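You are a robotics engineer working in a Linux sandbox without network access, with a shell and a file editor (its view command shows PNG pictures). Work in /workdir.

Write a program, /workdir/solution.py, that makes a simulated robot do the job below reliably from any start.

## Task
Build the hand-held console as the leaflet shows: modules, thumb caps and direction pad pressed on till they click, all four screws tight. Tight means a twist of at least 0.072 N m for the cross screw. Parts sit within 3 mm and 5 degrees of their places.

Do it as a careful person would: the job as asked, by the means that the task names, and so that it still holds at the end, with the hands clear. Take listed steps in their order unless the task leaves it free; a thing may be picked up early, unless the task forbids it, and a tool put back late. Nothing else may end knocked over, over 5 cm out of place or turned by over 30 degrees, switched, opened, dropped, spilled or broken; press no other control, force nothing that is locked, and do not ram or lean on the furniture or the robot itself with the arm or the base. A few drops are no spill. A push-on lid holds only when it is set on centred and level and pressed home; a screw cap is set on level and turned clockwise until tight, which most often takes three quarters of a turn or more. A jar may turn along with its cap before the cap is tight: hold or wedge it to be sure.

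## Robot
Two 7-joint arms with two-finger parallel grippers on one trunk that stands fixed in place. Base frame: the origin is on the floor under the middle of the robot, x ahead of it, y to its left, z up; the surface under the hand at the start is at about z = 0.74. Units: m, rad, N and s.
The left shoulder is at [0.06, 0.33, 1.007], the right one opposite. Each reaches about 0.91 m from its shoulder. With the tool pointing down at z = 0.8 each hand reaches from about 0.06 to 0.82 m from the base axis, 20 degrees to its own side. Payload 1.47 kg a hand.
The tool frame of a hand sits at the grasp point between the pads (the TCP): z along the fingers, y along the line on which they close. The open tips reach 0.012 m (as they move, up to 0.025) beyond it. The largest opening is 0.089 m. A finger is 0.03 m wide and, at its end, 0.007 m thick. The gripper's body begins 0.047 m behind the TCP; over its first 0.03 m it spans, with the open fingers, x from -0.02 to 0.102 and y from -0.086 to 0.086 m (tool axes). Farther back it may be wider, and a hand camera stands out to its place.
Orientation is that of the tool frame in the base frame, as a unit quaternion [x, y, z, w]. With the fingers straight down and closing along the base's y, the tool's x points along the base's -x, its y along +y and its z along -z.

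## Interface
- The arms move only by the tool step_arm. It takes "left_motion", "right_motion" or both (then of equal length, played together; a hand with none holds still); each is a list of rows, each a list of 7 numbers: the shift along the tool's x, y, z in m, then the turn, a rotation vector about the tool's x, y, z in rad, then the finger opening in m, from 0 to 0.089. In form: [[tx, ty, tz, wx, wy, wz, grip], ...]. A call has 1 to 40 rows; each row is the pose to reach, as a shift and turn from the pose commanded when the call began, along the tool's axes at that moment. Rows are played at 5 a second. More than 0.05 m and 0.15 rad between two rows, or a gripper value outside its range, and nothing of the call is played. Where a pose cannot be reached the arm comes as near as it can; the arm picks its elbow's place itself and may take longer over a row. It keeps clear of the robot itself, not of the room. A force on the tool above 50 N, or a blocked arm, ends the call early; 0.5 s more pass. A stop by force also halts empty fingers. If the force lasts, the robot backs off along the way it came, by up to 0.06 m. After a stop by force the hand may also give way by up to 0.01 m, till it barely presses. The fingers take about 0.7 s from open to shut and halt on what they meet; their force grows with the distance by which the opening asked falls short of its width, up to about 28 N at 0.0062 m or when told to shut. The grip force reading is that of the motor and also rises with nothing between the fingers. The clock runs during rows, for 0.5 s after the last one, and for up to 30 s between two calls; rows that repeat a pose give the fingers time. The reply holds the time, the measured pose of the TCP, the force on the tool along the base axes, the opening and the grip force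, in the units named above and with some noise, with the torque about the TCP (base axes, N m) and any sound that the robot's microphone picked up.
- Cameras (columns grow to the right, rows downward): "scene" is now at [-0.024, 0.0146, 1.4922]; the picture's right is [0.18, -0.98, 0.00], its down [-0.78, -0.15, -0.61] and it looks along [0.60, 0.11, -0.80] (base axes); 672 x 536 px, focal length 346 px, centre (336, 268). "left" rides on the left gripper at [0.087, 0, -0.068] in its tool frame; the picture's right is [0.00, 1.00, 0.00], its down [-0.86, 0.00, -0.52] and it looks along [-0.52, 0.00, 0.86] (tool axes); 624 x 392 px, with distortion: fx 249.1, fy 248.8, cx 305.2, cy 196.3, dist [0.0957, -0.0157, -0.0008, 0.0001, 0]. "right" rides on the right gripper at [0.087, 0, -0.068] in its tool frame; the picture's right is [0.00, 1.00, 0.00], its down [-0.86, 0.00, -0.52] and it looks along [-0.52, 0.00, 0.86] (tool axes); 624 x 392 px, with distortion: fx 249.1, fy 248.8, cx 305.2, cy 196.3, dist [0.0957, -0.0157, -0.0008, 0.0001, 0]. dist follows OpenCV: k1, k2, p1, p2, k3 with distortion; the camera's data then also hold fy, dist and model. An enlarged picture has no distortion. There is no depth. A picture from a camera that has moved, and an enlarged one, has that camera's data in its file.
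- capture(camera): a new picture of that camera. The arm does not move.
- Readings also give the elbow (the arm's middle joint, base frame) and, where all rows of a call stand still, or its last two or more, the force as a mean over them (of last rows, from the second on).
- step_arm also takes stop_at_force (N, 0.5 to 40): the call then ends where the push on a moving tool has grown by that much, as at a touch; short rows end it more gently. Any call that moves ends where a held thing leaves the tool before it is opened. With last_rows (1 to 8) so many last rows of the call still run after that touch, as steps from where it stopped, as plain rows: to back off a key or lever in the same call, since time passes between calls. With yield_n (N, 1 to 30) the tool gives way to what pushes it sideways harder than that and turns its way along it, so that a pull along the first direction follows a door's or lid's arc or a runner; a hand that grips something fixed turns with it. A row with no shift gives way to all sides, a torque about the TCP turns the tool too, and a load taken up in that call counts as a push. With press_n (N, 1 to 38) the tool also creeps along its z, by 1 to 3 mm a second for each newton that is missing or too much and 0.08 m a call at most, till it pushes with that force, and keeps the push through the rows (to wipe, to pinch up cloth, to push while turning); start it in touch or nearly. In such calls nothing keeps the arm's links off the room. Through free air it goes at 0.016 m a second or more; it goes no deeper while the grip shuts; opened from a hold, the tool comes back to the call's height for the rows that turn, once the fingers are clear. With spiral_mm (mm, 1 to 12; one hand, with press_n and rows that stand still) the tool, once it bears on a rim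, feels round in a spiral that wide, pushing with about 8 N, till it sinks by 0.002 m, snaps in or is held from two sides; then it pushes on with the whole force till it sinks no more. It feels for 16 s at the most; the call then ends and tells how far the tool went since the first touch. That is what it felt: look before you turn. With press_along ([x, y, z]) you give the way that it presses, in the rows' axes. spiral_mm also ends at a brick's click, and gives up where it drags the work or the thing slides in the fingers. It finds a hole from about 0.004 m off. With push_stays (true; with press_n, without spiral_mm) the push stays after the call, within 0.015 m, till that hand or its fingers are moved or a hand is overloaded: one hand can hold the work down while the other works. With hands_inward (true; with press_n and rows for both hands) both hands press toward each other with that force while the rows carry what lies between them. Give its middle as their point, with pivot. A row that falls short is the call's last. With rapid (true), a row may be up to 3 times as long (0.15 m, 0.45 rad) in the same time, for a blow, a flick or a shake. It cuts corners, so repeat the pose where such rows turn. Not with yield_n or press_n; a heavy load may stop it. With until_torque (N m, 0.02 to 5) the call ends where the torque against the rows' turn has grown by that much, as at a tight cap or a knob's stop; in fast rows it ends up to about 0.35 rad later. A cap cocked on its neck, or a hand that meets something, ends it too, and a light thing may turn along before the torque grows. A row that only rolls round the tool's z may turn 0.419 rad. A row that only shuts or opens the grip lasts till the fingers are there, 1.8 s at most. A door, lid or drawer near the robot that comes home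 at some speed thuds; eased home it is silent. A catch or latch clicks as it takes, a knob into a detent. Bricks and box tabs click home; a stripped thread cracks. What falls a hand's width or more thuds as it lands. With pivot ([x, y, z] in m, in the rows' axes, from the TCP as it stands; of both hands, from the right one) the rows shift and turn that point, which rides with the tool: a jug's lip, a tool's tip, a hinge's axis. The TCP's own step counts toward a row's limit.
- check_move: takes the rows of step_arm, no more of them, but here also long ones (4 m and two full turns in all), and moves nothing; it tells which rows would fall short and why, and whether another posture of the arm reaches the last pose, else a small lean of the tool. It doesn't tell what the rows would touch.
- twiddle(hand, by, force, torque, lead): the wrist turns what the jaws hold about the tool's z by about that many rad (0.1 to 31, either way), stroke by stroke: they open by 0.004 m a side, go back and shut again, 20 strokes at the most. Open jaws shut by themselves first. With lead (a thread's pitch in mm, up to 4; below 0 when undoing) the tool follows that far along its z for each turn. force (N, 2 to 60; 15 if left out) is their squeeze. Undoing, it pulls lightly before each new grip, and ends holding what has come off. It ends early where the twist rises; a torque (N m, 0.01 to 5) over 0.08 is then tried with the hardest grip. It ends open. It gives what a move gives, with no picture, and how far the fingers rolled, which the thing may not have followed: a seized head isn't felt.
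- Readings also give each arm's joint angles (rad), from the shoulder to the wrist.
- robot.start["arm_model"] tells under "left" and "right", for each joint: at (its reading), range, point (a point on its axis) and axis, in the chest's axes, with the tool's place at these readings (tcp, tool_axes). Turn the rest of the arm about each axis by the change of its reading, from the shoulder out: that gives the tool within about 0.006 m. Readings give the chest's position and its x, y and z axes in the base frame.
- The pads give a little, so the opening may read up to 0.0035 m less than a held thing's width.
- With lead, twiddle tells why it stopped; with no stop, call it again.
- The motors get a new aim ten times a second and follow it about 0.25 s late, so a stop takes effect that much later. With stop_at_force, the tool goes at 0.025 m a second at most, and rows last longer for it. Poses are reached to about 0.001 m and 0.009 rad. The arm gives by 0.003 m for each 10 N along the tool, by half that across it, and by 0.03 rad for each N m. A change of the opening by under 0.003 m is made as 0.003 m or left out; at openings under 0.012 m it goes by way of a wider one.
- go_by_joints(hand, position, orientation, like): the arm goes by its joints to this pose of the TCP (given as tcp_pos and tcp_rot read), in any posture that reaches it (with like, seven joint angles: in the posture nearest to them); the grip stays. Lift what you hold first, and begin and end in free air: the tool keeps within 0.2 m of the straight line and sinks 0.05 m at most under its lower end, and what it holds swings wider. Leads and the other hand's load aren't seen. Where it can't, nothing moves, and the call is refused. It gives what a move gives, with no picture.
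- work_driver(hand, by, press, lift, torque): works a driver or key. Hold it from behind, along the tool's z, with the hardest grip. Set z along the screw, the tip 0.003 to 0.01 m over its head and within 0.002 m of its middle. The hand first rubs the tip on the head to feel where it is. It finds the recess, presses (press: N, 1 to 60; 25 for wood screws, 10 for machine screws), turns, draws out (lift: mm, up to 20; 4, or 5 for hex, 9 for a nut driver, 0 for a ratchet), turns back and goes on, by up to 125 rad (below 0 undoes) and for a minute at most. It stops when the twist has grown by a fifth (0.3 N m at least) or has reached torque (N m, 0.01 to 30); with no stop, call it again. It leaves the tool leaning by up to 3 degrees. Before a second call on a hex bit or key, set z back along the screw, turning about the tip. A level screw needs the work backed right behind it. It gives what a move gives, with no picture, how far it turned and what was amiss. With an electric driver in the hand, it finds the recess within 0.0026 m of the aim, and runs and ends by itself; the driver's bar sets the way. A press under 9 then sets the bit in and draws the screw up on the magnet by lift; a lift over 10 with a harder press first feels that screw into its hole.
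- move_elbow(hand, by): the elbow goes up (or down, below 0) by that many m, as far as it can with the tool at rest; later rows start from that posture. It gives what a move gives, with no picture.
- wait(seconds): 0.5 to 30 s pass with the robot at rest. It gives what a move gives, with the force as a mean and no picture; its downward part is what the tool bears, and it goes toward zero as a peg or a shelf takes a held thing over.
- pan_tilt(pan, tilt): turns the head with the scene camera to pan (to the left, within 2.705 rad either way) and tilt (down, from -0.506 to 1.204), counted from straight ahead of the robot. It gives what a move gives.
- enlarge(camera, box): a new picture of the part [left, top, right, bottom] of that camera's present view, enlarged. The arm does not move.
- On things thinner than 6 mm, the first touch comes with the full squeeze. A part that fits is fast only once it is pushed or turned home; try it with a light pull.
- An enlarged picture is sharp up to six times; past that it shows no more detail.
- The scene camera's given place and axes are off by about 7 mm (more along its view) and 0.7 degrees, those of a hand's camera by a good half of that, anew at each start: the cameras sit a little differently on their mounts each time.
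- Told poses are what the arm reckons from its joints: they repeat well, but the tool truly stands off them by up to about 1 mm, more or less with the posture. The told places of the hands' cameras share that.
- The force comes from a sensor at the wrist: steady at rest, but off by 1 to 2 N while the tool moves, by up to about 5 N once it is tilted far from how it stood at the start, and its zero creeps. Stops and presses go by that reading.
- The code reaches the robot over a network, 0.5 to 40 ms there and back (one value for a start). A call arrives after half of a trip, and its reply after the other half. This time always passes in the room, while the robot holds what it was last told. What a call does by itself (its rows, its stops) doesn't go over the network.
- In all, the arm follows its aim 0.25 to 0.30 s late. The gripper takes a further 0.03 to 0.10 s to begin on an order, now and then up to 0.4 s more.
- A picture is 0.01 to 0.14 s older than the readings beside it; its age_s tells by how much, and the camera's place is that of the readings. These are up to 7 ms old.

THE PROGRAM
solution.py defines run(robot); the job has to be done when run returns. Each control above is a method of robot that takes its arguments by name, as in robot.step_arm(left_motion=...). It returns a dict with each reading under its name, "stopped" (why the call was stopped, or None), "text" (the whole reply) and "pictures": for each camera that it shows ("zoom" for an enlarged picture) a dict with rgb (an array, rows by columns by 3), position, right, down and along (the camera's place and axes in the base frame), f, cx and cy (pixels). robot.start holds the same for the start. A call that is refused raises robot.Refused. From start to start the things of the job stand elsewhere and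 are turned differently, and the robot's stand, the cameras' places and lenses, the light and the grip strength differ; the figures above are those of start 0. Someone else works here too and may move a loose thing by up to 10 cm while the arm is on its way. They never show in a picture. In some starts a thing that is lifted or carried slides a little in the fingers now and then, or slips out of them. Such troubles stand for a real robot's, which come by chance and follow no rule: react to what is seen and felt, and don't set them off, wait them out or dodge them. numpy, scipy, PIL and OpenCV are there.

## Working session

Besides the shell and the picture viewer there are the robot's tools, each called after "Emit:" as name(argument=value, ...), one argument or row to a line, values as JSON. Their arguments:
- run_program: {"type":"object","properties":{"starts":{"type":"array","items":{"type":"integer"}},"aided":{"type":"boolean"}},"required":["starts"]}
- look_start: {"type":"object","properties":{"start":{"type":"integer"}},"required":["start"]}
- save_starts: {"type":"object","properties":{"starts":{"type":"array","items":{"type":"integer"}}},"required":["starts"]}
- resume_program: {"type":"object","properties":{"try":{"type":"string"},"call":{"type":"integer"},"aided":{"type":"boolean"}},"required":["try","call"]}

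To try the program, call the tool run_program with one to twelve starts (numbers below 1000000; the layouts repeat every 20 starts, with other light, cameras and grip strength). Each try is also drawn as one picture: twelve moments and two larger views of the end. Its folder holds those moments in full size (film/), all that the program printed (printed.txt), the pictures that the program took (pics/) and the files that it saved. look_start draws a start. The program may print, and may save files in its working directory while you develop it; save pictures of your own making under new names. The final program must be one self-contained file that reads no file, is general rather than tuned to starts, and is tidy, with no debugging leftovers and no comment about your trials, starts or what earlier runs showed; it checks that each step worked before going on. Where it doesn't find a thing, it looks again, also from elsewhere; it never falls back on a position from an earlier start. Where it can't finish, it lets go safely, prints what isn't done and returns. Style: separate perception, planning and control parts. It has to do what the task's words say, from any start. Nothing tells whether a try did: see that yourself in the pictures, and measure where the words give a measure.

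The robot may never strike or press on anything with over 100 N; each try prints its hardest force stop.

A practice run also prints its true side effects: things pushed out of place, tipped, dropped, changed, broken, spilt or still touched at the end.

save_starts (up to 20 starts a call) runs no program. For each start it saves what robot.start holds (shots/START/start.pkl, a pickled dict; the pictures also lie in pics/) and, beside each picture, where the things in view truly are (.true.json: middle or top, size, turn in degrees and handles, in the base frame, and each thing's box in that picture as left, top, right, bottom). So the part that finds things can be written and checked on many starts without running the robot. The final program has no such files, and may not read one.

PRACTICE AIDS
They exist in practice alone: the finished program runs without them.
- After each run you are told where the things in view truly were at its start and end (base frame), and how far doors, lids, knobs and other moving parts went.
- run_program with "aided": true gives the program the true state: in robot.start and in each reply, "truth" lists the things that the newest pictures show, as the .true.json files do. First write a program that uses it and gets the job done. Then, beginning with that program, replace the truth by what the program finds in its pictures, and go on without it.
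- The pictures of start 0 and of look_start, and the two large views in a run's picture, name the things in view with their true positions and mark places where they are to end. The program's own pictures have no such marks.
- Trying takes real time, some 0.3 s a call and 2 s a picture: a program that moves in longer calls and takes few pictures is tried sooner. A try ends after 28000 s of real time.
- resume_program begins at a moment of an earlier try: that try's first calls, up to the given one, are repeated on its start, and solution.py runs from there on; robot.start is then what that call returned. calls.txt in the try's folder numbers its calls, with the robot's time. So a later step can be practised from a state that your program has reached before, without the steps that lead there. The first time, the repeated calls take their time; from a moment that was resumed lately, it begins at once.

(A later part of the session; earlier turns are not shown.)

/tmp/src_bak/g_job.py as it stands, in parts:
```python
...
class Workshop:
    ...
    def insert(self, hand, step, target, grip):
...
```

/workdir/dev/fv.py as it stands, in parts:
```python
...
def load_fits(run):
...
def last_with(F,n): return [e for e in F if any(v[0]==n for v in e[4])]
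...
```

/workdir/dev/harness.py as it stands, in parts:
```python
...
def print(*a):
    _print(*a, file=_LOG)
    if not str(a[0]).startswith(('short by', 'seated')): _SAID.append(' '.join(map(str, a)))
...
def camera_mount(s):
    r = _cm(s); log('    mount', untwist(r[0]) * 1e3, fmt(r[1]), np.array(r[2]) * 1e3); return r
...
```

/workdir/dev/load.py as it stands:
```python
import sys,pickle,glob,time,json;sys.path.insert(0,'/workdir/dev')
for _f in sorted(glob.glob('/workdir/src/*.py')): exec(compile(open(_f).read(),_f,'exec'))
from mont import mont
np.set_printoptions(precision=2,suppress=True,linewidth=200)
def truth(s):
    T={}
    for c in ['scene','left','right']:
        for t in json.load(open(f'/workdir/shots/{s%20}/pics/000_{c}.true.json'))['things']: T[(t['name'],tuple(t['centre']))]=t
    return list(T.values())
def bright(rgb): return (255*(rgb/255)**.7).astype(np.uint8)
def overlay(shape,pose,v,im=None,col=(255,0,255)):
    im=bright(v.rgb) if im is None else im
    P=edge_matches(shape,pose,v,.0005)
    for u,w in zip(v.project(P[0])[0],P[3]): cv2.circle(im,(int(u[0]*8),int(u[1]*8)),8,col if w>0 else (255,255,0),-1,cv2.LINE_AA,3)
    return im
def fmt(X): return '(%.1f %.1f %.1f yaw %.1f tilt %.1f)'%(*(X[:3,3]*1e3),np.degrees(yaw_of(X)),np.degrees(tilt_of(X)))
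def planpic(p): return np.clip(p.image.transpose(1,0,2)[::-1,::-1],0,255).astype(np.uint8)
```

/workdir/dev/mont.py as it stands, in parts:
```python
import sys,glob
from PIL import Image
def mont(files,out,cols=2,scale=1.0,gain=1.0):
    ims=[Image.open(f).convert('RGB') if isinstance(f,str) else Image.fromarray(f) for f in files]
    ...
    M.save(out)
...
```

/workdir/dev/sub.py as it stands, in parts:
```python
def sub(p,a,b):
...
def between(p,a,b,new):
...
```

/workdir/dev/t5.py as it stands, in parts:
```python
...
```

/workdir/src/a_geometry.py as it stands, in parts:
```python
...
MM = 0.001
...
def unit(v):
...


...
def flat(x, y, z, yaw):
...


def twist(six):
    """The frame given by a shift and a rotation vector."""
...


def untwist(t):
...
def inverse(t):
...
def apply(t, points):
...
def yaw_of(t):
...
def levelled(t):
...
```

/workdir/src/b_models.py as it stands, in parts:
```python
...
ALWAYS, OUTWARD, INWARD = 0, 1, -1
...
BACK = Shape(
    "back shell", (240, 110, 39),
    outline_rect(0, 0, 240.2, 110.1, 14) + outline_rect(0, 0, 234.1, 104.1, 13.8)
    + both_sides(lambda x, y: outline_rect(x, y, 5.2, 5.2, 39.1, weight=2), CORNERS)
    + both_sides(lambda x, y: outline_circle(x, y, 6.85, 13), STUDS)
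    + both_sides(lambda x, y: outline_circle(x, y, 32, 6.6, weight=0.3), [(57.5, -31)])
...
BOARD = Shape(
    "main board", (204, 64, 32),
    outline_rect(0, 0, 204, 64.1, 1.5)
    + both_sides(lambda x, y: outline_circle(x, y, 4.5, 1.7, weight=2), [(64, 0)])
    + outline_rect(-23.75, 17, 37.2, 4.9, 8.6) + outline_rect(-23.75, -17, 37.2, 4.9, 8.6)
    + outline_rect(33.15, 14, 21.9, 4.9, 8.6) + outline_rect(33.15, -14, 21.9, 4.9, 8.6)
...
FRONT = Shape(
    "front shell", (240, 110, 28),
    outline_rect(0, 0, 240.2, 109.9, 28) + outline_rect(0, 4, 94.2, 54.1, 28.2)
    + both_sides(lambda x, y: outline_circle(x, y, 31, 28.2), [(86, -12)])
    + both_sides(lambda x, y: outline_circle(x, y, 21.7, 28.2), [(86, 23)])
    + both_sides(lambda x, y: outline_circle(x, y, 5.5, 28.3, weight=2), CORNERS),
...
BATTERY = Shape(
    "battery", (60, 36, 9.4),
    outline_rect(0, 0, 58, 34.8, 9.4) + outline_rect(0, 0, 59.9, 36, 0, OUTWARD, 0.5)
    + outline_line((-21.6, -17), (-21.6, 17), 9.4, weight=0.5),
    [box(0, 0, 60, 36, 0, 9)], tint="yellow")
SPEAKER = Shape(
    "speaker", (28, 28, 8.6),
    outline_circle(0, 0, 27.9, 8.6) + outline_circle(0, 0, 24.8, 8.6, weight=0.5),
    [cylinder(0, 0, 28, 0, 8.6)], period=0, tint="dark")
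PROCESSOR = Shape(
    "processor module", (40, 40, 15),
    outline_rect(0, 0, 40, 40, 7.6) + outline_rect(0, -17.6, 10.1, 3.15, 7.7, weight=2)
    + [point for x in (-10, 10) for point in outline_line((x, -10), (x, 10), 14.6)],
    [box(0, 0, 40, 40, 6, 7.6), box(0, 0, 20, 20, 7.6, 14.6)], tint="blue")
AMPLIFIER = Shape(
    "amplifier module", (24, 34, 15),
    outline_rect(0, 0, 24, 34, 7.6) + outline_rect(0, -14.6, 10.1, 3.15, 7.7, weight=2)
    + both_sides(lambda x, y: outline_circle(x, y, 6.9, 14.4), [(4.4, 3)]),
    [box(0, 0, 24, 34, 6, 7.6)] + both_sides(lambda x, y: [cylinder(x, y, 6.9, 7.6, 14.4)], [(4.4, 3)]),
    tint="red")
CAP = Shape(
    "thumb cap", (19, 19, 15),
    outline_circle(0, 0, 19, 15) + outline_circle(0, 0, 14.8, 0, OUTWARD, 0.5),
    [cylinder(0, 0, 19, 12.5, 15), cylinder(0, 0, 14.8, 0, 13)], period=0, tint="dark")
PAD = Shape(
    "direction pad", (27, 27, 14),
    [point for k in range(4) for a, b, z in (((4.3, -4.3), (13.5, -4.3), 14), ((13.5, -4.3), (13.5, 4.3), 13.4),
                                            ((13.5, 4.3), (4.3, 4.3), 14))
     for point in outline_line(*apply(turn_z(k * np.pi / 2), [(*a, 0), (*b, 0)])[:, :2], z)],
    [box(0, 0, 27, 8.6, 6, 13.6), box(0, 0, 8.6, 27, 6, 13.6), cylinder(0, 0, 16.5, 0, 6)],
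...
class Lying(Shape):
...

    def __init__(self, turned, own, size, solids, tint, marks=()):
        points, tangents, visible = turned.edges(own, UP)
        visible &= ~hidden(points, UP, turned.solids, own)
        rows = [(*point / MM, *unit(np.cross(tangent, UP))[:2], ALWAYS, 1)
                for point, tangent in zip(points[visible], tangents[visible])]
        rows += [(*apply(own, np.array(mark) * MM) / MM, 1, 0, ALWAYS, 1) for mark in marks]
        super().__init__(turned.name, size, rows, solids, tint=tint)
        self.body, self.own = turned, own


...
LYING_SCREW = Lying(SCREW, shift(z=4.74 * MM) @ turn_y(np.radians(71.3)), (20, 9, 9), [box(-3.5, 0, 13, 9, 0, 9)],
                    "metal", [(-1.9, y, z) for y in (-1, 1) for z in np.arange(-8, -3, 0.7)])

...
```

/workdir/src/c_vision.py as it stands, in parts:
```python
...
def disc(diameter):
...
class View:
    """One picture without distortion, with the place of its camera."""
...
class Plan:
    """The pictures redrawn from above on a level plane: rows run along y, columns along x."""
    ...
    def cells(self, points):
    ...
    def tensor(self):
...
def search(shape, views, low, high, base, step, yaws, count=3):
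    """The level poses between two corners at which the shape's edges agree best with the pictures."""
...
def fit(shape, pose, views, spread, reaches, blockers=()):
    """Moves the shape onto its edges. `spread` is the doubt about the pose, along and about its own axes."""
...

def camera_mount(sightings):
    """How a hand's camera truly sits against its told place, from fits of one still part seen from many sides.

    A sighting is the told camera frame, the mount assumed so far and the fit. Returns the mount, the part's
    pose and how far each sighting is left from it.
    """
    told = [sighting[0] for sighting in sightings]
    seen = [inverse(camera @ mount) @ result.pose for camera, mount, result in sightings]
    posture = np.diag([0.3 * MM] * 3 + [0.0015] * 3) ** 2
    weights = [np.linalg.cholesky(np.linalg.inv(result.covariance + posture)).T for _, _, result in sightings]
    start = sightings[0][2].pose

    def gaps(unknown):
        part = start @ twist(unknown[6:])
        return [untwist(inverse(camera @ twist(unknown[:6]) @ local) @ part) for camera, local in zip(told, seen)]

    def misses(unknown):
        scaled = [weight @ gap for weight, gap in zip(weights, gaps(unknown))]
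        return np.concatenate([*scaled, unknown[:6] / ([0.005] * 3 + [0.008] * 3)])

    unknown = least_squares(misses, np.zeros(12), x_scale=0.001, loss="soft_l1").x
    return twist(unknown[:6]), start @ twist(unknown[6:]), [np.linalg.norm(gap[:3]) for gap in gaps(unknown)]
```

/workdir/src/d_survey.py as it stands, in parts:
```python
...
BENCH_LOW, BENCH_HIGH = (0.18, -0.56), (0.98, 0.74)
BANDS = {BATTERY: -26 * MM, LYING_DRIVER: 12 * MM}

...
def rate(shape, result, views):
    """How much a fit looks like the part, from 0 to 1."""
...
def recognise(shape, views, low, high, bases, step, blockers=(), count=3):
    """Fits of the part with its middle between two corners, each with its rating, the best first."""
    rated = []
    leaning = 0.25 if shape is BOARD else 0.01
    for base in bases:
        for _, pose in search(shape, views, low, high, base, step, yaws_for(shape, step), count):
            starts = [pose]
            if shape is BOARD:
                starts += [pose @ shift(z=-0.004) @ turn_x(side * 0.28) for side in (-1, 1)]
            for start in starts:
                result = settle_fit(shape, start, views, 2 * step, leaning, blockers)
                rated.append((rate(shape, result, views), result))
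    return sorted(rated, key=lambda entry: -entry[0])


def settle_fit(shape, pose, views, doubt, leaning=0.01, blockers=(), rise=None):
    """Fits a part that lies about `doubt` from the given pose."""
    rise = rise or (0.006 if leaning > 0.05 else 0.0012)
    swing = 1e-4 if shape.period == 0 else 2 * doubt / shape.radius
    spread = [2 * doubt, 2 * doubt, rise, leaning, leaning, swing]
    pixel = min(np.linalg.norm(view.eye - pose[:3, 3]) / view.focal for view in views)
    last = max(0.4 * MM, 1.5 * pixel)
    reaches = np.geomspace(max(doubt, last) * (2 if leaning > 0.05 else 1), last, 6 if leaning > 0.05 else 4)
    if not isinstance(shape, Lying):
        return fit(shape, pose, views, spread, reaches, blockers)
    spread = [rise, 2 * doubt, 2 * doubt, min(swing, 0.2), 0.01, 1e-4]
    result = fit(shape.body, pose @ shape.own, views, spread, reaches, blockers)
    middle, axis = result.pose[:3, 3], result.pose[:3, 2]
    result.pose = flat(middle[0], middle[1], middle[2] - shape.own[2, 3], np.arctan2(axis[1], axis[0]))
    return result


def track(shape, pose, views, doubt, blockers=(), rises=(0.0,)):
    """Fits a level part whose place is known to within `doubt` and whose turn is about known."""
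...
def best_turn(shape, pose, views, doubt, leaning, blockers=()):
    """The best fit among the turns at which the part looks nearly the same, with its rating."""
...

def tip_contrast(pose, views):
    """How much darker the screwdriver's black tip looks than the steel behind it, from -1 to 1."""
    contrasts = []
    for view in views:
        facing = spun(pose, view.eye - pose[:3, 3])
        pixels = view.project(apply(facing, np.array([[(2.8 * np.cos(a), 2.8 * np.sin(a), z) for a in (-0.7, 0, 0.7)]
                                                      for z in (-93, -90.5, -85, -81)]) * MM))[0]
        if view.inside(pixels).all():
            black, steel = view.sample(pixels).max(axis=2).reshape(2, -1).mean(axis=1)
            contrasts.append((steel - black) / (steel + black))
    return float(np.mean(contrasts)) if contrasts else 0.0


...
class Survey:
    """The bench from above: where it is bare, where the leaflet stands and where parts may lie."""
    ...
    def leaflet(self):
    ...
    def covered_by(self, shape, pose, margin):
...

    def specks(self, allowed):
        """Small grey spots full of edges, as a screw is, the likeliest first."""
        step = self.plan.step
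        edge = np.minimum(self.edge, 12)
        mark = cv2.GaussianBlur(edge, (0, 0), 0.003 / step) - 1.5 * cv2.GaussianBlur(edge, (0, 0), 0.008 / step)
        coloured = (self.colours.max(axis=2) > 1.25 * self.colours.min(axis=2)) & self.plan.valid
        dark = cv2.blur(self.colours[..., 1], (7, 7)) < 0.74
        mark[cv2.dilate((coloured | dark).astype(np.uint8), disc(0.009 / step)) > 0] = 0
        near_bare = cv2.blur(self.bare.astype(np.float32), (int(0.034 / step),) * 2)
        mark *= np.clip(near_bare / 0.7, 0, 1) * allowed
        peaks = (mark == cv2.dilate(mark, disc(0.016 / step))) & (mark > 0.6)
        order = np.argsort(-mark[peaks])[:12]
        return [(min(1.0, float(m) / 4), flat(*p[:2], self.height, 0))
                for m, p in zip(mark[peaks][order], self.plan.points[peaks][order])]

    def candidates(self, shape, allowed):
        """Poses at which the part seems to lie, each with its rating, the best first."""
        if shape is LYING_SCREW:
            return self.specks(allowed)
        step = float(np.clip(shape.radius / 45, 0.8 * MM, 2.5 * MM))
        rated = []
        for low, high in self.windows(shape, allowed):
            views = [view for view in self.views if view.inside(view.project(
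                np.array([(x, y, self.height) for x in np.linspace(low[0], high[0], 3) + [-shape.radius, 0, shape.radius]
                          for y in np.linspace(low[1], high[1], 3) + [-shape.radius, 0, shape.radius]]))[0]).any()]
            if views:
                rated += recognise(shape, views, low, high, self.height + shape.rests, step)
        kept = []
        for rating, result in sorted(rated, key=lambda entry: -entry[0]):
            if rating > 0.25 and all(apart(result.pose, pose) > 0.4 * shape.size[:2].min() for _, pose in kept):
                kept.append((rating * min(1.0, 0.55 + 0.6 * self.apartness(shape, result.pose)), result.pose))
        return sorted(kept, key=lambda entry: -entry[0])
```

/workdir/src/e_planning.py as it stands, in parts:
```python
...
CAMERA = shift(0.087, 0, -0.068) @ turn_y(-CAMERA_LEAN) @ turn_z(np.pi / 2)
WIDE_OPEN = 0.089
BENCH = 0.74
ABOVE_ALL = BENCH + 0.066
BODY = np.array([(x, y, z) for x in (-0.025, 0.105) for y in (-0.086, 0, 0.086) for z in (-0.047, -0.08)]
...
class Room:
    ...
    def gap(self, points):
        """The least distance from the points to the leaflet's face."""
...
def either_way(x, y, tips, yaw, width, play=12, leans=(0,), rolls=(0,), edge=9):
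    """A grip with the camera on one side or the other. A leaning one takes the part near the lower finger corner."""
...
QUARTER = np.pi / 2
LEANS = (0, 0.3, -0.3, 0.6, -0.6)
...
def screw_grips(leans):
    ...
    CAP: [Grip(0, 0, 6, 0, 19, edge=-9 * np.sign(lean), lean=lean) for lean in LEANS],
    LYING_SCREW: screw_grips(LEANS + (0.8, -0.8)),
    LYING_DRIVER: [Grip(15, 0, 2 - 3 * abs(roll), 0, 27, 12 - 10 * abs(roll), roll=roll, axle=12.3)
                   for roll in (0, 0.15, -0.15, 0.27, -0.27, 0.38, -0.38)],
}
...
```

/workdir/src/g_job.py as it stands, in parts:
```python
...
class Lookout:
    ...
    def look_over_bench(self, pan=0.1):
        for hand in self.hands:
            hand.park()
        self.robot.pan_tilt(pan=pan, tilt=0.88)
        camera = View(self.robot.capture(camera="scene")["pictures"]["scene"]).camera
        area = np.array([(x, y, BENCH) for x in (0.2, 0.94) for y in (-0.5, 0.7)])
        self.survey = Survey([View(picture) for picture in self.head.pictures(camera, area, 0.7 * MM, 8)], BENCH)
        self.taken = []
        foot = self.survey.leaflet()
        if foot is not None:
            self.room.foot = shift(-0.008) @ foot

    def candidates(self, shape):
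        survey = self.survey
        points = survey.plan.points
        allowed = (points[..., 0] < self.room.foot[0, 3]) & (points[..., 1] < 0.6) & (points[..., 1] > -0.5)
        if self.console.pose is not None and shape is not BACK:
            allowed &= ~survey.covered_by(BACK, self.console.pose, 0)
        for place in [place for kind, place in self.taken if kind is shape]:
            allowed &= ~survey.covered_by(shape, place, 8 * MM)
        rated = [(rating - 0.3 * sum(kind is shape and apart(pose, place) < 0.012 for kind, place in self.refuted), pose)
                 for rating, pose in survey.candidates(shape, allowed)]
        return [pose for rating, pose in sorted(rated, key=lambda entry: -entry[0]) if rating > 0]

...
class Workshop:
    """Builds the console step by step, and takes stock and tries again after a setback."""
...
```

View /workdir/pics/m.png

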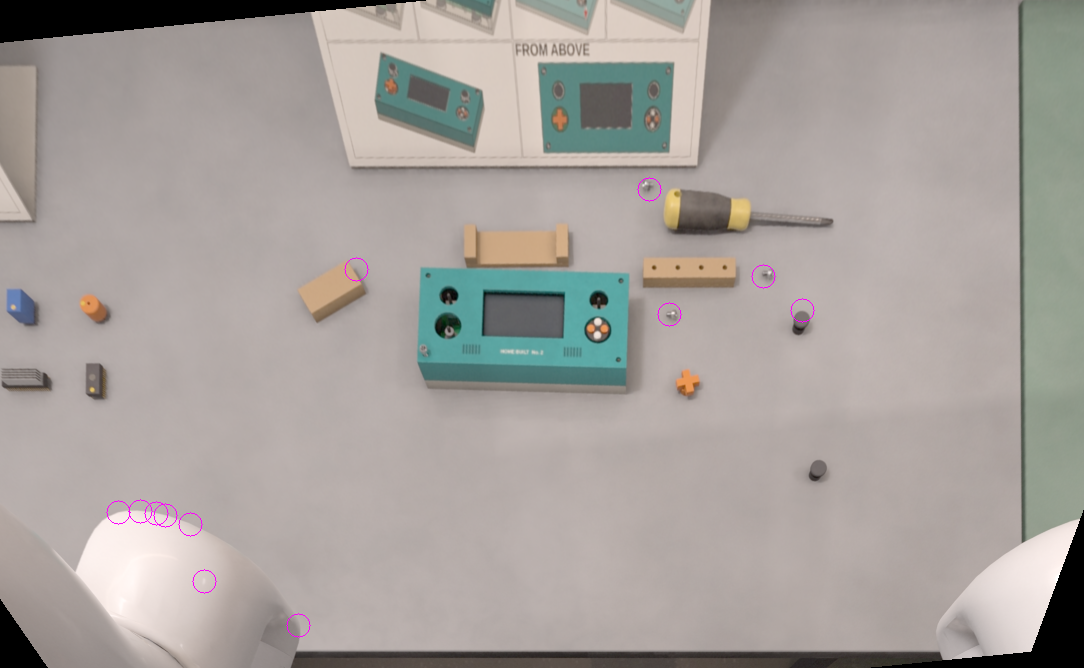

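```bash
cd /workdir; cat > /tmp/e.py <<'EOF'
import sys; sys.path.insert(0,'dev')
from sub import *
between('d_','    def specks(self, allowed):','    def candidates(self, shape, allowed):','''    def specks(self, allowed):
        """Small grey spots full of edges, as a screw is, the likeliest first."""
        step = self.plan.step
        coloured = (self.colours.max(axis=2) > 1.25 * self.colours.min(axis=2)) & self.plan.valid
        dark = cv2.blur(self.colours[..., 1], (7, 7)) < 0.74
        grey = cv2.dilate((coloured | dark).astype(np.uint8), disc(0.009 / step)) == 0
        busy = np.clip(self.edge / np.median(self.edge[self.plan.valid]) - 2, 0, 5) / 5
        return [(mark, flat(*point[:2], self.height, 0)) for mark, point in spots(self.plan, busy, allowed & grey)]

''')
sub('d_','''def settle_fit(shape, pose''','''def spots(plan, busy, allowed, count=12):
    """Places of a screw's size that are busy within and plain all round, each with a mark, the best first."""
    inner = cv2.GaussianBlur(busy, (0, 0), 2.5 * MM / plan.step)
    smooth = cv2.GaussianBlur(busy, (0, 0), 1.5 * MM / plan.step)
    ring = [np.roll(smooth, np.round(12 * MM / plan.step * np.array([np.sin(a), np.cos(a)])).astype(int), (0, 1))
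            for a in np.arange(20) * np.pi / 10]
    mark = (inner - 0.6 * np.sort(ring, axis=0)[-2] - np.mean(ring, axis=0)) * allowed
    peaks = (mark == cv2.dilate(mark, np.ones((int(0.012 / plan.step),) * 2, np.uint8))) & (mark > 0.05)
    return [(float(mark[peaks][k]), plan.points[peaks][k]) for k in np.argsort(-mark[peaks])[:count]]


def settle_fit(shape, pose''')
sub('b_','''"metal", [(-1.9, y, z) for y in (-1, 1) for z in np.arange(-8, -3, 0.7)])''','''"metal")''')
sub('b_','''solids, tint, marks=()):''','''solids, tint):''')
sub('b_','''        rows += [(*apply(own, np.array(mark) * MM) / MM, 1, 0, ALWAYS, 1) for mark in marks]
''','')
EOF
cat dev/sub.py; python3 /tmp/e.py; python3 dev/t5.py; cat > dev/t6.py <<'EOF'
exec(open('/workdir/dev/load.py').read())
for s in (3,4,5,7,9,10,15,18):
    D=pickle.load(open(f'dev/surveys/{s}.pkl','rb'));V=[View(d) for d in D[1:]];t=time.time()
    S=Survey(V,.74);L=S.leaflet();T=truth(s);pts=S.plan.points
    allowed=(pts[...,0]<L[0,3])&(pts[...,1]<.6)&(pts[...,1]>-.5)
    tr=[x for x in T if x['name']=='cross screw'];o=[]
    for r,X in S.specks(allowed):
        d=min(np.hypot(*(X[:2,3]-x['centre'][:2])) for x in tr); o.append('%.2f'%r+('' if d<.025 else 'X(%d,%d)'%tuple(X[:2,3]*100)))
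    print(s,len(tr),' '.join(o[:9]))
EOF
python3 dev/t6.py
```

```text
def sub(p,a,b):
    p='/workdir/'+(p if '/' in p else __import__('glob').glob('/workdir/src/'+p+'*')[0][9:])
    s=open(p).read(); assert s.count(a)==1,(p,a,s.count(a)); open(p,'w').write(s.replace(a,b))
def between(p,a,b,new):
    p='/workdir/'+(p if '/' in p else __import__('glob').glob('/workdir/src/'+p+'*')[0][9:])
    s=open(p).read(); assert s.count(a)==1,(p,a,s.count(a)); i=s.index(a); j=s.index(b,i+1) if b else len(s); open(p,'w').write(s[:i]+new+s[j:])
0 0.62 [283.2 496. ]
1 0.48 [600.  -66.8]
2 0.36 [ 649.2 -180.8]
3 0.28 [754.8 -36.8]
4 0.25 [188.4 436. ]
5 0.24 [181.2 438.4]
6 0.23 [258. 592.]
7 0.21 [310.8 533.2]
8 0.18 [205.2 413.2]
9 0.18 [300.  431.2]
10 0.17 [200.4 406. ]
11 0.17 [205.2 488.8]
3 4 0.77X(40,9) 0.75 0.74X(42,28) 0.72 0.68X(39,25) 0.68X(38,12) 0.63X(26,49) 0.57 0.53
4 4 0.68X(30,18) 0.58X(34,17) 0.57 0.55X(27,48) 0.49X(46,22) 0.47 0.36 0.32 0.29X(19,-39)
5 4 0.73X(59,-12) 0.65 0.49 0.47X(61,2) 0.47X(58,5) 0.44X(26,47) 0.41X(78,-10) 0.38X(69,-14) 0.30X(62,-9)
7 4 0.59X(26,50) 0.35 0.32X(29,55) 0.20X(57,27) 0.19X(18,56) 0.19X(26,59) 0.18X(26,42) 0.18X(28,44) 0.16X(57,-17)
9 4 0.59X(27,47) 0.51X(52,5) 0.38 0.38 0.35X(51,8) 0.33X(18,47) 0.32X(28,50) 0.31X(39,13) 0.25
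10 4 0.81X(54,15) 0.69 0.64X(57,0) 0.60 0.58 0.55X(54,-3) 0.51X(57,12) 0.43X(63,-5) 0.38X(27,47)
15 4 0.71 0.70 0.67X(38,25) 0.67X(27,48) 0.62 0.59X(41,22) 0.54 0.49X(54,22) 0.42X(56,19)
18 4 0.59X(29,49) 0.35X(19,-39) 0.34X(67,20) 0.31X(32,52) 0.29X(18,44) 0.29 0.28X(56,22) 0.27X(24,40) 0.20
```

```bash
cd /workdir; cat > dev/t7.py <<'EOF'
exec(open('/workdir/dev/load.py').read())
eye=np.array([-0.024,0.0146,1.4922])
def d(p): 
    r=unit(np.array([p[0],p[1],.74])-eye); return min(np.linalg.norm(np.cross(np.array([.06,s*.33,1.007])-eye,r)) for s in (1,-1))
print([round(d(p),3) for p in [(.283,.496),(.366,.598),(.23,.382),(.362,.541),(.3,-.428),(.314,-.447),(.19,-.39),(.24,.4),(.18,.44)]])
L=[]
for s in range(20):
    for t in truth(s):
        if t['centre'][1]<.6 and 'leaf' not in t['name']: L.append((round(d(t['centre']),3),s,t['name'],t['centre'][:2]))
for l in sorted(L)[:8]: print(l)
import collections
R=collections.defaultdict(list)
for l in L: R[l[2]].append(l[3])
for k,v in R.items(): v=np.array(v); print(k,len(v),v.min(0),v.max(0))
EOF
python3 dev/t7.py
```

```text
[np.float64(0.109), np.float64(0.149), np.float64(0.111), np.float64(0.148), np.float64(0.137), np.float64(0.14), np.float64(0.096), np.float64(0.109), np.float64(0.062)]
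(np.float64(0.195), 6, 'round speaker', [0.32, -0.306])
(np.float64(0.202), 16, 'red amplifier module', [0.38, -0.359])
(np.float64(0.203), 15, 'teal front shell', [0.423, 0.401])
(np.float64(0.204), 14, 'teal front shell', [0.402, 0.365])
(np.float64(0.209), 14, 'silver flat battery', [0.33, -0.285])
(np.float64(0.211), 0, 'teal front shell', [0.445, 0.411])
(np.float64(0.214), 5, 'blue processor module', [0.445, -0.424])
(np.float64(0.217), 11, 'round speaker', [0.379, -0.318])
beige back shell 20 [ 0.39 -0.04] [0.68 0.23]
silver flat battery 20 [ 0.33 -0.4 ] [0.73 0.22]
green main board 20 [ 0.42 -0.09] [0.81 0.25]
black screen 20 [0.63 0.2 ] [0.77 0.43]
teal front shell 20 [0.4  0.26] [0.7  0.54]
round speaker 40 [ 0.32 -0.36] [0.78 0.16]
blue processor module 20 [ 0.36 -0.42] [0.64 0.22]
red amplifier module 20 [ 0.38 -0.41] [0.73 0.05]
black thumb cap 40 [ 0.3  -0.37] [0.75 0.17]
orange direction pad 20 [ 0.32 -0.39] [0.68 0.01]
cross screw 79 [ 0.35 -0.43] [0.82 0.26]
screw block 1 [ 0.65 -0.09] [ 0.65 -0.09]
```

```bash
cd /workdir; cat > /tmp/e.py <<'EOF'
import sys; sys.path.insert(0,'dev')
from sub import *
sub('e_','''    LYING_SCREW: screw_grips(LEANS + (0.8, -0.8)),
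''','''    LYING_SCREW: screw_grips(LEANS + (0.8, -0.8))
    + either_way(-3, 0, 0.9, QUARTER, 12.6, 10, LEANS[1:] + (0.8, -0.8), edge=11),
''')
sub('g_','''        if self.console.pose is not None and shape is not BACK:
            allowed &= ~survey.covered_by(BACK''','''        for hand in self.hands:
            sight = np.cross(hand.arm.shoulder - survey.plan.eye, unit(points - survey.plan.eye))
            allowed &= np.linalg.norm(sight, axis=2) > SHOULDER_RADIUS
        if self.console.pose is not None and shape is not BACK:
            allowed &= ~survey.covered_by(BACK''')
sub('e_','''WIDE_OPEN = 0.089
''','''WIDE_OPEN = 0.089
SHOULDER_RADIUS = 0.165
''')
sub('d_','''def settle_fit(shape, pose''','''def recognise_screw(views, low, high, bases, blockers):
    """As `recognise`. Steel has the bench's colour, so a screw is first picked out as a small busy spot."""
    plan = Plan(views, low - 0.014, high + 0.014, np.mean(bases) + 4 * MM, 0.3 * MM)
    xx, yy, _ = plan.tensor()
    edge = np.sqrt(xx + yy)
    busy = np.clip(edge / max(3 * np.median(edge[plan.valid]), 1.0) - 1, 0, 1) if plan.valid.any() else edge
    rated = []
    for mark, point in spots(plan, busy, plan.valid, 2):
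        starts = [pose for base in bases for _, pose in search(
            LYING_SCREW, views, point[:2] - 4.5 * MM, point[:2] + 4.5 * MM, base, 0.2 * MM, np.arange(48) * np.pi / 24, 4)]
        fits = [settle_fit(LYING_SCREW, start, views, 0.5 * MM, blockers=blockers) for start in starts]
        rated += [(rate(LYING_SCREW, result, views) * min(1.0, mark / 0.5), result) for result in fits]
    return sorted(rated, key=lambda entry: -entry[0])


def settle_fit(shape, pose''')
sub('d_','''    rated = []
    leaning = 0.25 if shape is BOARD else 0.01
''','''    if shape is LYING_SCREW:
        return recognise_screw(views, low, high, bases, blockers)
    rated = []
    leaning = 0.25 if shape is BOARD else 0.01
''')
sub('d_','''    result.pose = flat(middle[0], middle[1], middle[2] - shape.own[2, 3], np.arctan2(axis[1], axis[0]))
''','''    result.pose = flat(middle[0], middle[1], middle[2] - shape.own[2, 3], np.arctan2(axis[1], axis[0]))
    result.quality /= STEEL_CLARITY if shape is LYING_SCREW else 1
''')
sub('d_','''BANDS = {''','''STEEL_CLARITY = 0.8
BANDS = {''')
EOF
python3 /tmp/e.py; cat > dev/t4.py <<'EOF'
import sys; sys.argv=sys.argv[:1]
exec(open('/workdir/dev/fv.py').read())
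F,views=load_fits('033');ims=[]
for n in (490,510,529,571,630,737,784,813,653,657,678,854,516,792,482):
    e=last_with(F,n)[0]; vs=views(e); c=e[2][:2,3];t=time.time()
    R=recognise(LYING_SCREW,vs,c-.028,c+.028,[.74],.35*MM)
    print(n,[(round(r,2),round(np.degrees(yaw_of(x.pose)))) for r,x in R[:5]],fmt(R[0][1].pose) if R else '','%.1f'%(time.time()-t))
    E=[x for x in F if x[0]=='best_turn' and 0<x[4][0][0]-n<4]
    if E and R:
        r,x=best_turn(LYING_SCREW,R[0][1].pose,views(E[0]),.35*MM,.01); print('      ',round(r,2),fmt(x.pose))
EOF
python3 dev/t4.py; python3 - <<'EOF'
exec(open('/workdir/dev/load.py').read())
for t in truth(0):
    if 'screw' in t['name'] or 'leaf' in t['name']: print(t)
EOF
```

```text
490 [(0.84, -112), (0.53, -14), (0.44, -113), (0.41, 90), (0.41, -25)] (653.7 -182.0 739.8 yaw -112.1 tilt 0.0) 0.4
       0.82 (653.8 -182.0 739.8 yaw -111.7 tilt 0.0)
510 [(0.58, -110), (0.46, 107), (0.43, -105), (0.36, 1), (0.27, 96)] (606.8 -68.7 740.3 yaw -109.6 tilt 0.0) 0.4
       0.62 (606.7 -68.6 740.5 yaw -108.4 tilt 0.0)
529 [(0.89, -50), (0.47, -151), (0.46, -1), (0.46, 0), (0.45, -47)] (746.8 197.7 740.5 yaw -50.3 tilt 0.0) 0.4
       0.92 (746.7 197.7 740.6 yaw -50.3 tilt 0.0)
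571 [(0.81, 60), (0.51, 54), (0.39, -83), (0.37, -59)] (441.4 108.4 740.4 yaw 59.6 tilt 0.0) 0.2
       0.75 (441.4 108.4 740.5 yaw 59.3 tilt 0.0)
630 [(0.71, 106), (0.39, -148), (0.34, 14), (0.34, 105), (0.34, -45)] (764.9 -34.0 740.2 yaw 106.3 tilt 0.0) 0.4
       0.79 (764.9 -34.1 740.3 yaw 106.7 tilt 0.0)
737 [(0.61, -109), (0.45, 2), (0.41, 158), (0.31, 134), (0.15, 0)] (606.9 -68.5 740.3 yaw -109.5 tilt 0.0) 0.4
       0.7 (606.7 -68.4 740.4 yaw -108.8 tilt 0.0)
784 [(0.76, -112), (0.47, -103), (0.45, -9), (0.38, 91), (0.33, -13)] (654.0 -182.1 740.0 yaw -112.1 tilt 0.0) 0.4
813 [(0.73, 106), (0.4, -148), (0.4, -45), (0.39, -3), (0.34, 89)] (764.9 -34.2 740.0 yaw 106.5 tilt 0.0) 0.4
       0.81 (765.0 -33.9 739.9 yaw 106.5 tilt 0.0)
653 [(0.1, 141), (0.1, -20), (0.08, -179), (0.08, 164), (0.08, 151)] (598.6 -223.9 739.9 yaw 141.0 tilt 0.0) 0.4
       0.34 (598.6 -223.9 739.9 yaw 141.7 tilt 0.0)
657 [(0.28, 7), (0.24, -178), (0.22, 4), (0.21, 177), (0.12, 172)] (706.5 60.4 739.8 yaw 7.4 tilt 0.0) 0.4
       0.49 (706.3 60.3 739.9 yaw 6.7 tilt 0.0)
678 [(0.17, 121), (0.14, -63), (0.13, -150), (0.11, 29), (0.09, 30)] (663.3 319.1 740.0 yaw 120.7 tilt 0.0) 0.5
854 [(0.11, 149), (0.1, 167), (0.09, 130), (0.07, 179), (0.06, 157)] (599.2 -223.1 740.0 yaw 149.0 tilt 0.0) 0.4
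       0.42 (599.4 -223.1 739.9 yaw 149.6 tilt 0.0)
516 [(0.3, 7), (0.17, -180), (0.17, -179), (0.16, -180), (0.15, 177)] (198.0 348.4 740.0 yaw 6.7 tilt 0.0) 0.4
792 [(0.21, -179), (0.21, -180), (0.19, -180), (0.12, 179), (0.11, 179)] (204.5 411.7 740.0 yaw -179.4 tilt 0.0) 0.4
482 []  0.0
{'name': 'cross screw', 'centre': [0.656, -0.18, 0.744], 'size': [0.009, 0.009, 0.012], 'yaw': 110.0, 'tilt': 72, 'foot_top_z': [0.736, 0.751], 'box': [269, 239, 276, 244]}
{'name': 'cross screw', 'centre': [0.765, -0.036, 0.744], 'size': [0.009, 0.009, 0.012], 'yaw': -73.0, 'tilt': 71, 'foot_top_z': [0.737, 0.75], 'box': [346, 282, 352, 287]}
{'name': 'cross screw', 'centre': [0.606, -0.064, 0.744], 'size': [0.009, 0.009, 0.012], 'yaw': 72.0, 'tilt': 71, 'foot_top_z': [0.737, 0.75], 'box': [336, 216, 344, 222]}
{'name': 'screw block', 'centre': [0.654, -0.085, 0.747], 'size': [0.11, 0.024, 0.014], 'yaw': -90.0, 'tilt': 0, 'foot_top_z': [0.74, 0.754], 'box': [295, 234, 360, 251]}
```

```bash
cd /workdir; cat > /tmp/e.py <<'EOF'
import sys; sys.path.insert(0,'dev')
from sub import *
sub('d_','STEEL_CLARITY = 0.8','STEEL_CLARITY = 0.7')
sub('d_','min(1.0, mark / 0.5), result)','min(1.0, mark / 0.5) ** 2, result)')
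EOF
python3 /tmp/e.py; cat > dev/fake.py <<'EOF'
exec(open('/workdir/dev/load.py').read())
class R:
    def __init__(s,k): s.start=pickle.load(open(f'/workdir/shots/{k}/start.pkl','rb'))
def shop_for(k):
    s=Workshop(R(k)); L=[t for t in truth(k) if 'leaf' in t['name'] or 'instruction' in t['name']]
    return s,L
EOF
python3 - <<'EOF'
exec(open('/workdir/dev/fake.py').read())
print({t['name'] for k in range(20) for t in truth(k)})
for k in (3,4,5,7,9,10,15,18):
    D=pickle.load(open(f'dev/surveys/{k}.pkl','rb'));V=[View(d) for d in D[1:]]
    S=Survey(V,.74);print(k,fmt(S.leaflet()),max(t['centre'][0] for t in truth(k) if t['name']=='cross screw'))
for k in range(20): print(k,[t['centre'][:2] for t in truth(k) if t['name']=='cross screw' and min(np.hypot(t['centre'][0]-.06,t['centre'][1]-y) for y in (.33,-.33))>.68], end='; ')
EOF
```

```text
{'cross screw', 'orange direction pad', 'black thumb cap', 'red amplifier module', 'green main board', 'round speaker', 'teal front shell', 'blue processor module', 'silver flat battery', 'black screen', 'beige back shell', 'screw block'}
3 (802.0 156.0 740.0 yaw 0.5 tilt 0.0) 0.73
4 (804.0 182.0 740.0 yaw 0.5 tilt 0.0) 0.62
5 (812.0 -42.0 740.0 yaw 0.0 tilt 0.0) 0.807
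7 (838.0 174.0 740.0 yaw 0.0 tilt 0.0) 0.529
9 (832.0 150.0 740.0 yaw -1.0 tilt 0.0) 0.819
10 (784.0 54.0 740.0 yaw 1.5 tilt 0.0) 0.651
15 (788.0 112.0 740.0 yaw -0.5 tilt 0.0) 0.561
18 (910.0 124.0 740.0 yaw 0.0 tilt 0.0) 0.684
0 [[0.765, -0.036]]; 1 []; 2 [[0.705, -0.066]]; 3 []; 4 []; 5 [[0.751, -0.172], [0.807, -0.102]]; 6 [[0.742, 0.075]]; 7 []; 8 []; 9 [[0.819, -0.349]]; 10 []; 11 [[0.739, -0.059]]; 12 []; 13 []; 14 []; 15 []; 16 [[0.766, -0.432]]; 17 []; 18 []; 19 []; 
```

```bash
cd /workdir; python3 - <<'EOF'
exec(open('/workdir/dev/load.py').read())
ims=[]
for k,c in ((5,(.78,-.12)),(9,(.8,-.3))):
    D=pickle.load(open(f'dev/surveys/{k}.pkl','rb'));V=[View(d) for d in D[1:]]
    c=np.array(c);ims.append(planpic(Plan(V,c-.11,c+.11,.742,.4*MM)))
    print([ (t['centre'],t['yaw']) for t in truth(k) if t['name']=='cross screw'])
mont(ims,'pics/m.png',2,1)
EOF
```

```text
[([0.751, -0.172, 0.744], -15.0), ([0.807, -0.102, 0.744], 65.0), ([0.394, -0.247, 0.744], -55.0), ([0.527, -0.373, 0.744], 96.0)]
[([0.819, -0.349, 0.744], 17.0), ([0.529, -0.044, 0.744], 71.0), ([0.585, -0.353, 0.744], -91.0), ([0.388, -0.134, 0.744], -83.0)]
```

View /workdir/pics/m.png

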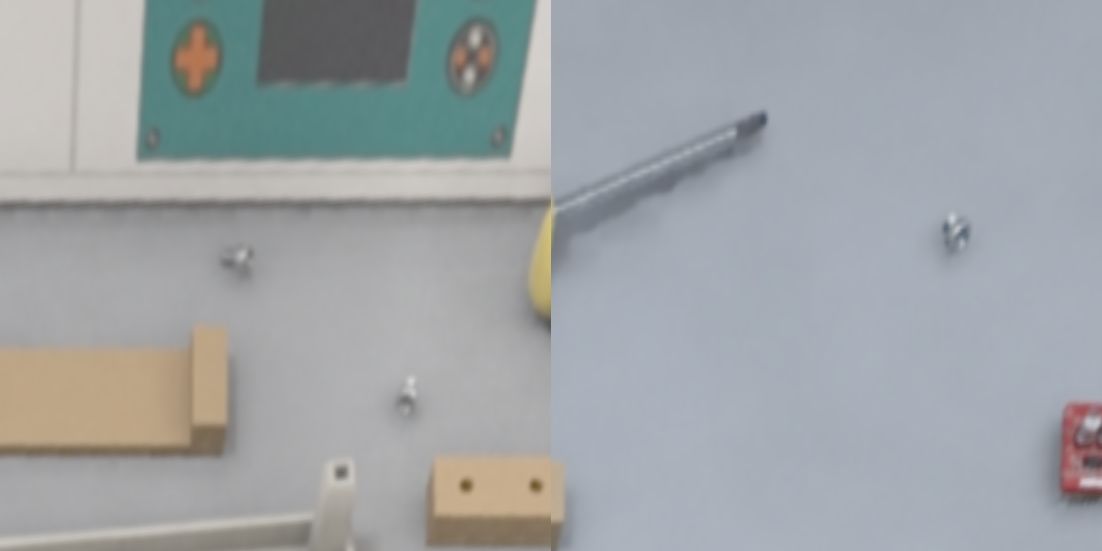

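```bash
cd /workdir; cat > /tmp/e.py <<'EOF'
import sys; sys.path.insert(0,'dev')
from sub import *
between('c_','def camera_mount(sightings):',None,'''def camera_mount(sightings, known=None):
    """How a camera truly sits against its told place, from fits of one still part.

    The part is either seen from many sides, or its pose is `known`. A sighting is the told camera frame, the mount
    assumed so far and the fit. Returns the mount, the part's pose and how far each sighting is left from it.
    """
    told = [sighting[0] for sighting in sightings]
    seen = [inverse(camera @ mount) @ result.pose for camera, mount, result in sightings]
    posture = np.diag([0.3 * MM] * 3 + [0.0015] * 3) ** 2
    weights = [np.linalg.cholesky(np.linalg.inv(result.covariance + posture)).T for _, _, result in sightings]
    start = sightings[0][2].pose if known is None else known
    doubts = np.repeat((0.005, 0.008, np.inf, np.inf) if known is None else (0.008, 0.012, 0.001, 0.003), 3)

    def gaps(unknown):
        part = start @ twist(unknown[6:])
        return [untwist(inverse(camera @ twist(unknown[:6]) @ local) @ part) for camera, local in zip(told, seen)]

    def misses(unknown):
        return np.concatenate([*(weight @ gap for weight, gap in zip(weights, gaps(unknown))), unknown / doubts])

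    unknown = least_squares(misses, np.zeros(12), x_scale=0.001, loss="soft_l1" if known is None else "linear").x
    return twist(unknown[:6]), start @ twist(unknown[6:]), [np.linalg.norm(gap[:3]) for gap in gaps(unknown)]
''')
sub('d_','''def tip_contrast(pose, views):''','''def head_mount(views, pose):
    """How the head camera truly sits, from its pictures of the back shell, whose pose is known. None if unclear."""
    result = track(BACK, levelled(pose), views, 0.045, rises=(-0.016, -0.008, 0, 0.008, 0.016))
    result = fit(BACK, result.pose, views, [0.01] * 3 + [0.015] * 3, np.array([3, 2, 1.4, 1]) * MM)
    return camera_mount([(views[0].told, views[0].mount, result)], pose)[0] if result.quality > 0.35 else None


def tip_contrast(pose, views):''')
EOF
python3 /tmp/e.py; cat > dev/t8.py <<'EOF'
exec(open('/workdir/dev/load.py').read())
NAMES={'teal front shell':FRONT,'silver flat battery':BATTERY,'round speaker':SPEAKER,'blue processor module':PROCESSOR,'red amplifier module':AMPLIFIER,'black thumb cap':CAP,'orange direction pad':PAD}
ims=[]
for s in (3,4,5,7,9,10,15,18):
    D=pickle.load(open(f'dev/surveys/{s}.pkl','rb'));V=[View(d) for d in D[1:]];T=truth(s);t=time.time()
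    b=[x for x in T if 'back' in x['name']][0]; X=flat(*b['centre'][:2],.74,np.radians(b['yaw']))
    r=track(BACK, X, V, 0.045, rises=(-0.016, -0.008, 0, 0.008, 0.016)); r = fit(BACK, r.pose, V, [0.01] * 3 + [0.015] * 3, np.array([3, 2, 1.4, 1]) * MM)
    M=head_mount(V,X); print(s,'q%.2f'%r.quality,untwist(inverse(X)@r.pose)*1e3,'mount',None if M is None else untwist(M)*1e3,'%.0fs'%(time.time()-t))
    if M is None: continue
    for m in (np.eye(4),M):
        V=[View(d,m) for d in D[1:]];S=Survey(V,.74);L=S.leaflet();allowed=S.plan.points[...,0]<L[0,3];o=[]
        for n,sh in NAMES.items():
            tr=[x for x in T if x['name']==n]
            for r,X2 in S.candidates(sh,allowed)[:len(tr)]:
                d=min((X2[:2,3]-x['centre'][:2] for x in tr),key=np.linalg.norm)
                o.append('%.0f'%(np.linalg.norm(d)*1e3))
        print('    ',fmt(L),' '.join(o))
    im=np.clip(S.plan.image,0,255).astype(np.uint8).copy()
    for y in (-.21,.21):
        j,i=S.plan.cells(apply(L,(0,y,0))); cv2.circle(im,(int(i),int(j)),8,(255,0,255),3)
    ims.append(im.transpose(1,0,2)[::-1,::-1][:260])
mont(ims,'pics/m.png',2,.6)
EOF
python3 dev/t8.py
```

```text
3 q0.65 [-1.91  1.06  4.44 35.81 -9.55 -2.51] mount [ -9.71  21.01  -0.29  24.89   7.73 -11.83] 1s
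     (802.0 156.0 740.0 yaw 0.5 tilt 0.0) 5 3 10 5 6 9 8 9 11
     (810.0 158.0 740.0 yaw 1.5 tilt 0.0) 4 3 16 7 9 15 12 17 18
4 q0.56 [-16.33  -0.82 -18.99   9.35  16.56  14.21] mount [  2.53  -9.65 -21.52 -13.5    5.16  12.74] 1s
     (804.0 182.0 740.0 yaw 0.5 tilt 0.0) 10 14 18 14 15 16 13 15 12
     (804.0 162.0 740.0 yaw 0.0 tilt 0.0) 15 7 10 8 6 8 6 8 3
5 q0.49 [  2.57 -11.45 -12.92  20.06   5.22  -2.32] mount [ -3.76 -24.5   -1.9   -8.42   1.4   -5.65] 1s
     (812.0 -42.0 740.0 yaw 0.0 tilt 0.0) 12 16 18 13 14 14 15 15
     (836.0 -36.0 740.0 yaw 1.0 tilt 0.0) 7 6 7 10 9 9 8 8
7 q0.52 [-10.38  11.18 -19.71  -6.9   -0.24  12.66] mount [  3.64   2.82 -22.09   5.66   6.27   9.03] 1s
     (838.0 174.0 740.0 yaw 0.0 tilt 0.0) 13 10 10 11 11 9 10 10 10
     (850.0 168.0 740.0 yaw -0.5 tilt 0.0) 14 8 7 2 5 9 6 3 7
9 q0.64 [  1.38  -2.7   -1.49 -14.12 -13.31  -0.89] mount [  7.97  -3.53   0.23  -3.57 -11.29   9.86] 1s
     (832.0 150.0 740.0 yaw -1.0 tilt 0.0) 6 3 1 3 3 2 2 3 2
     (832.0 152.0 740.0 yaw -2.0 tilt 0.0) 5 3 2 6 1 11 5 5 6
10 q0.80 [  4.76   6.6   -7.27  -1.79   1.23 -10.49] mount [-0.66  1.23 -9.34  1.19 -5.13 -8.29] 1s
     (784.0 54.0 740.0 yaw 1.5 tilt 0.0) 10 3 2 1 3 4 2 4 3
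     (786.0 62.0 740.0 yaw 2.5 tilt 0.0) 2 0 1 1 1 1 1 2 0
15 q0.81 [ -0.81   0.87  -1.65  -2.19  -6.75 -11.76] mount [  2.1    2.47  -1.47   5.31  -4.32 -10.42] 1s
     (788.0 112.0 740.0 yaw -0.5 tilt 0.0) 3 1 6 4 2 5 6 3 7
     (794.0 118.0 740.0 yaw 0.0 tilt 0.0) 1 1 2 2 1 2 2 2 2
18 q0.71 [-3.63 13.47  1.62  2.01 -4.49 -6.75] mount [ 6.55  7.81 -7.75 -3.51 -4.08 -1.94] 1s
     (910.0 124.0 740.0 yaw 0.0 tilt 0.0) 13 14 16 17 17 17 18 17 15
     (894.0 122.0 740.0 yaw 0.5 tilt 0.0) 2 1 1 2 3 4 3 3 1
```

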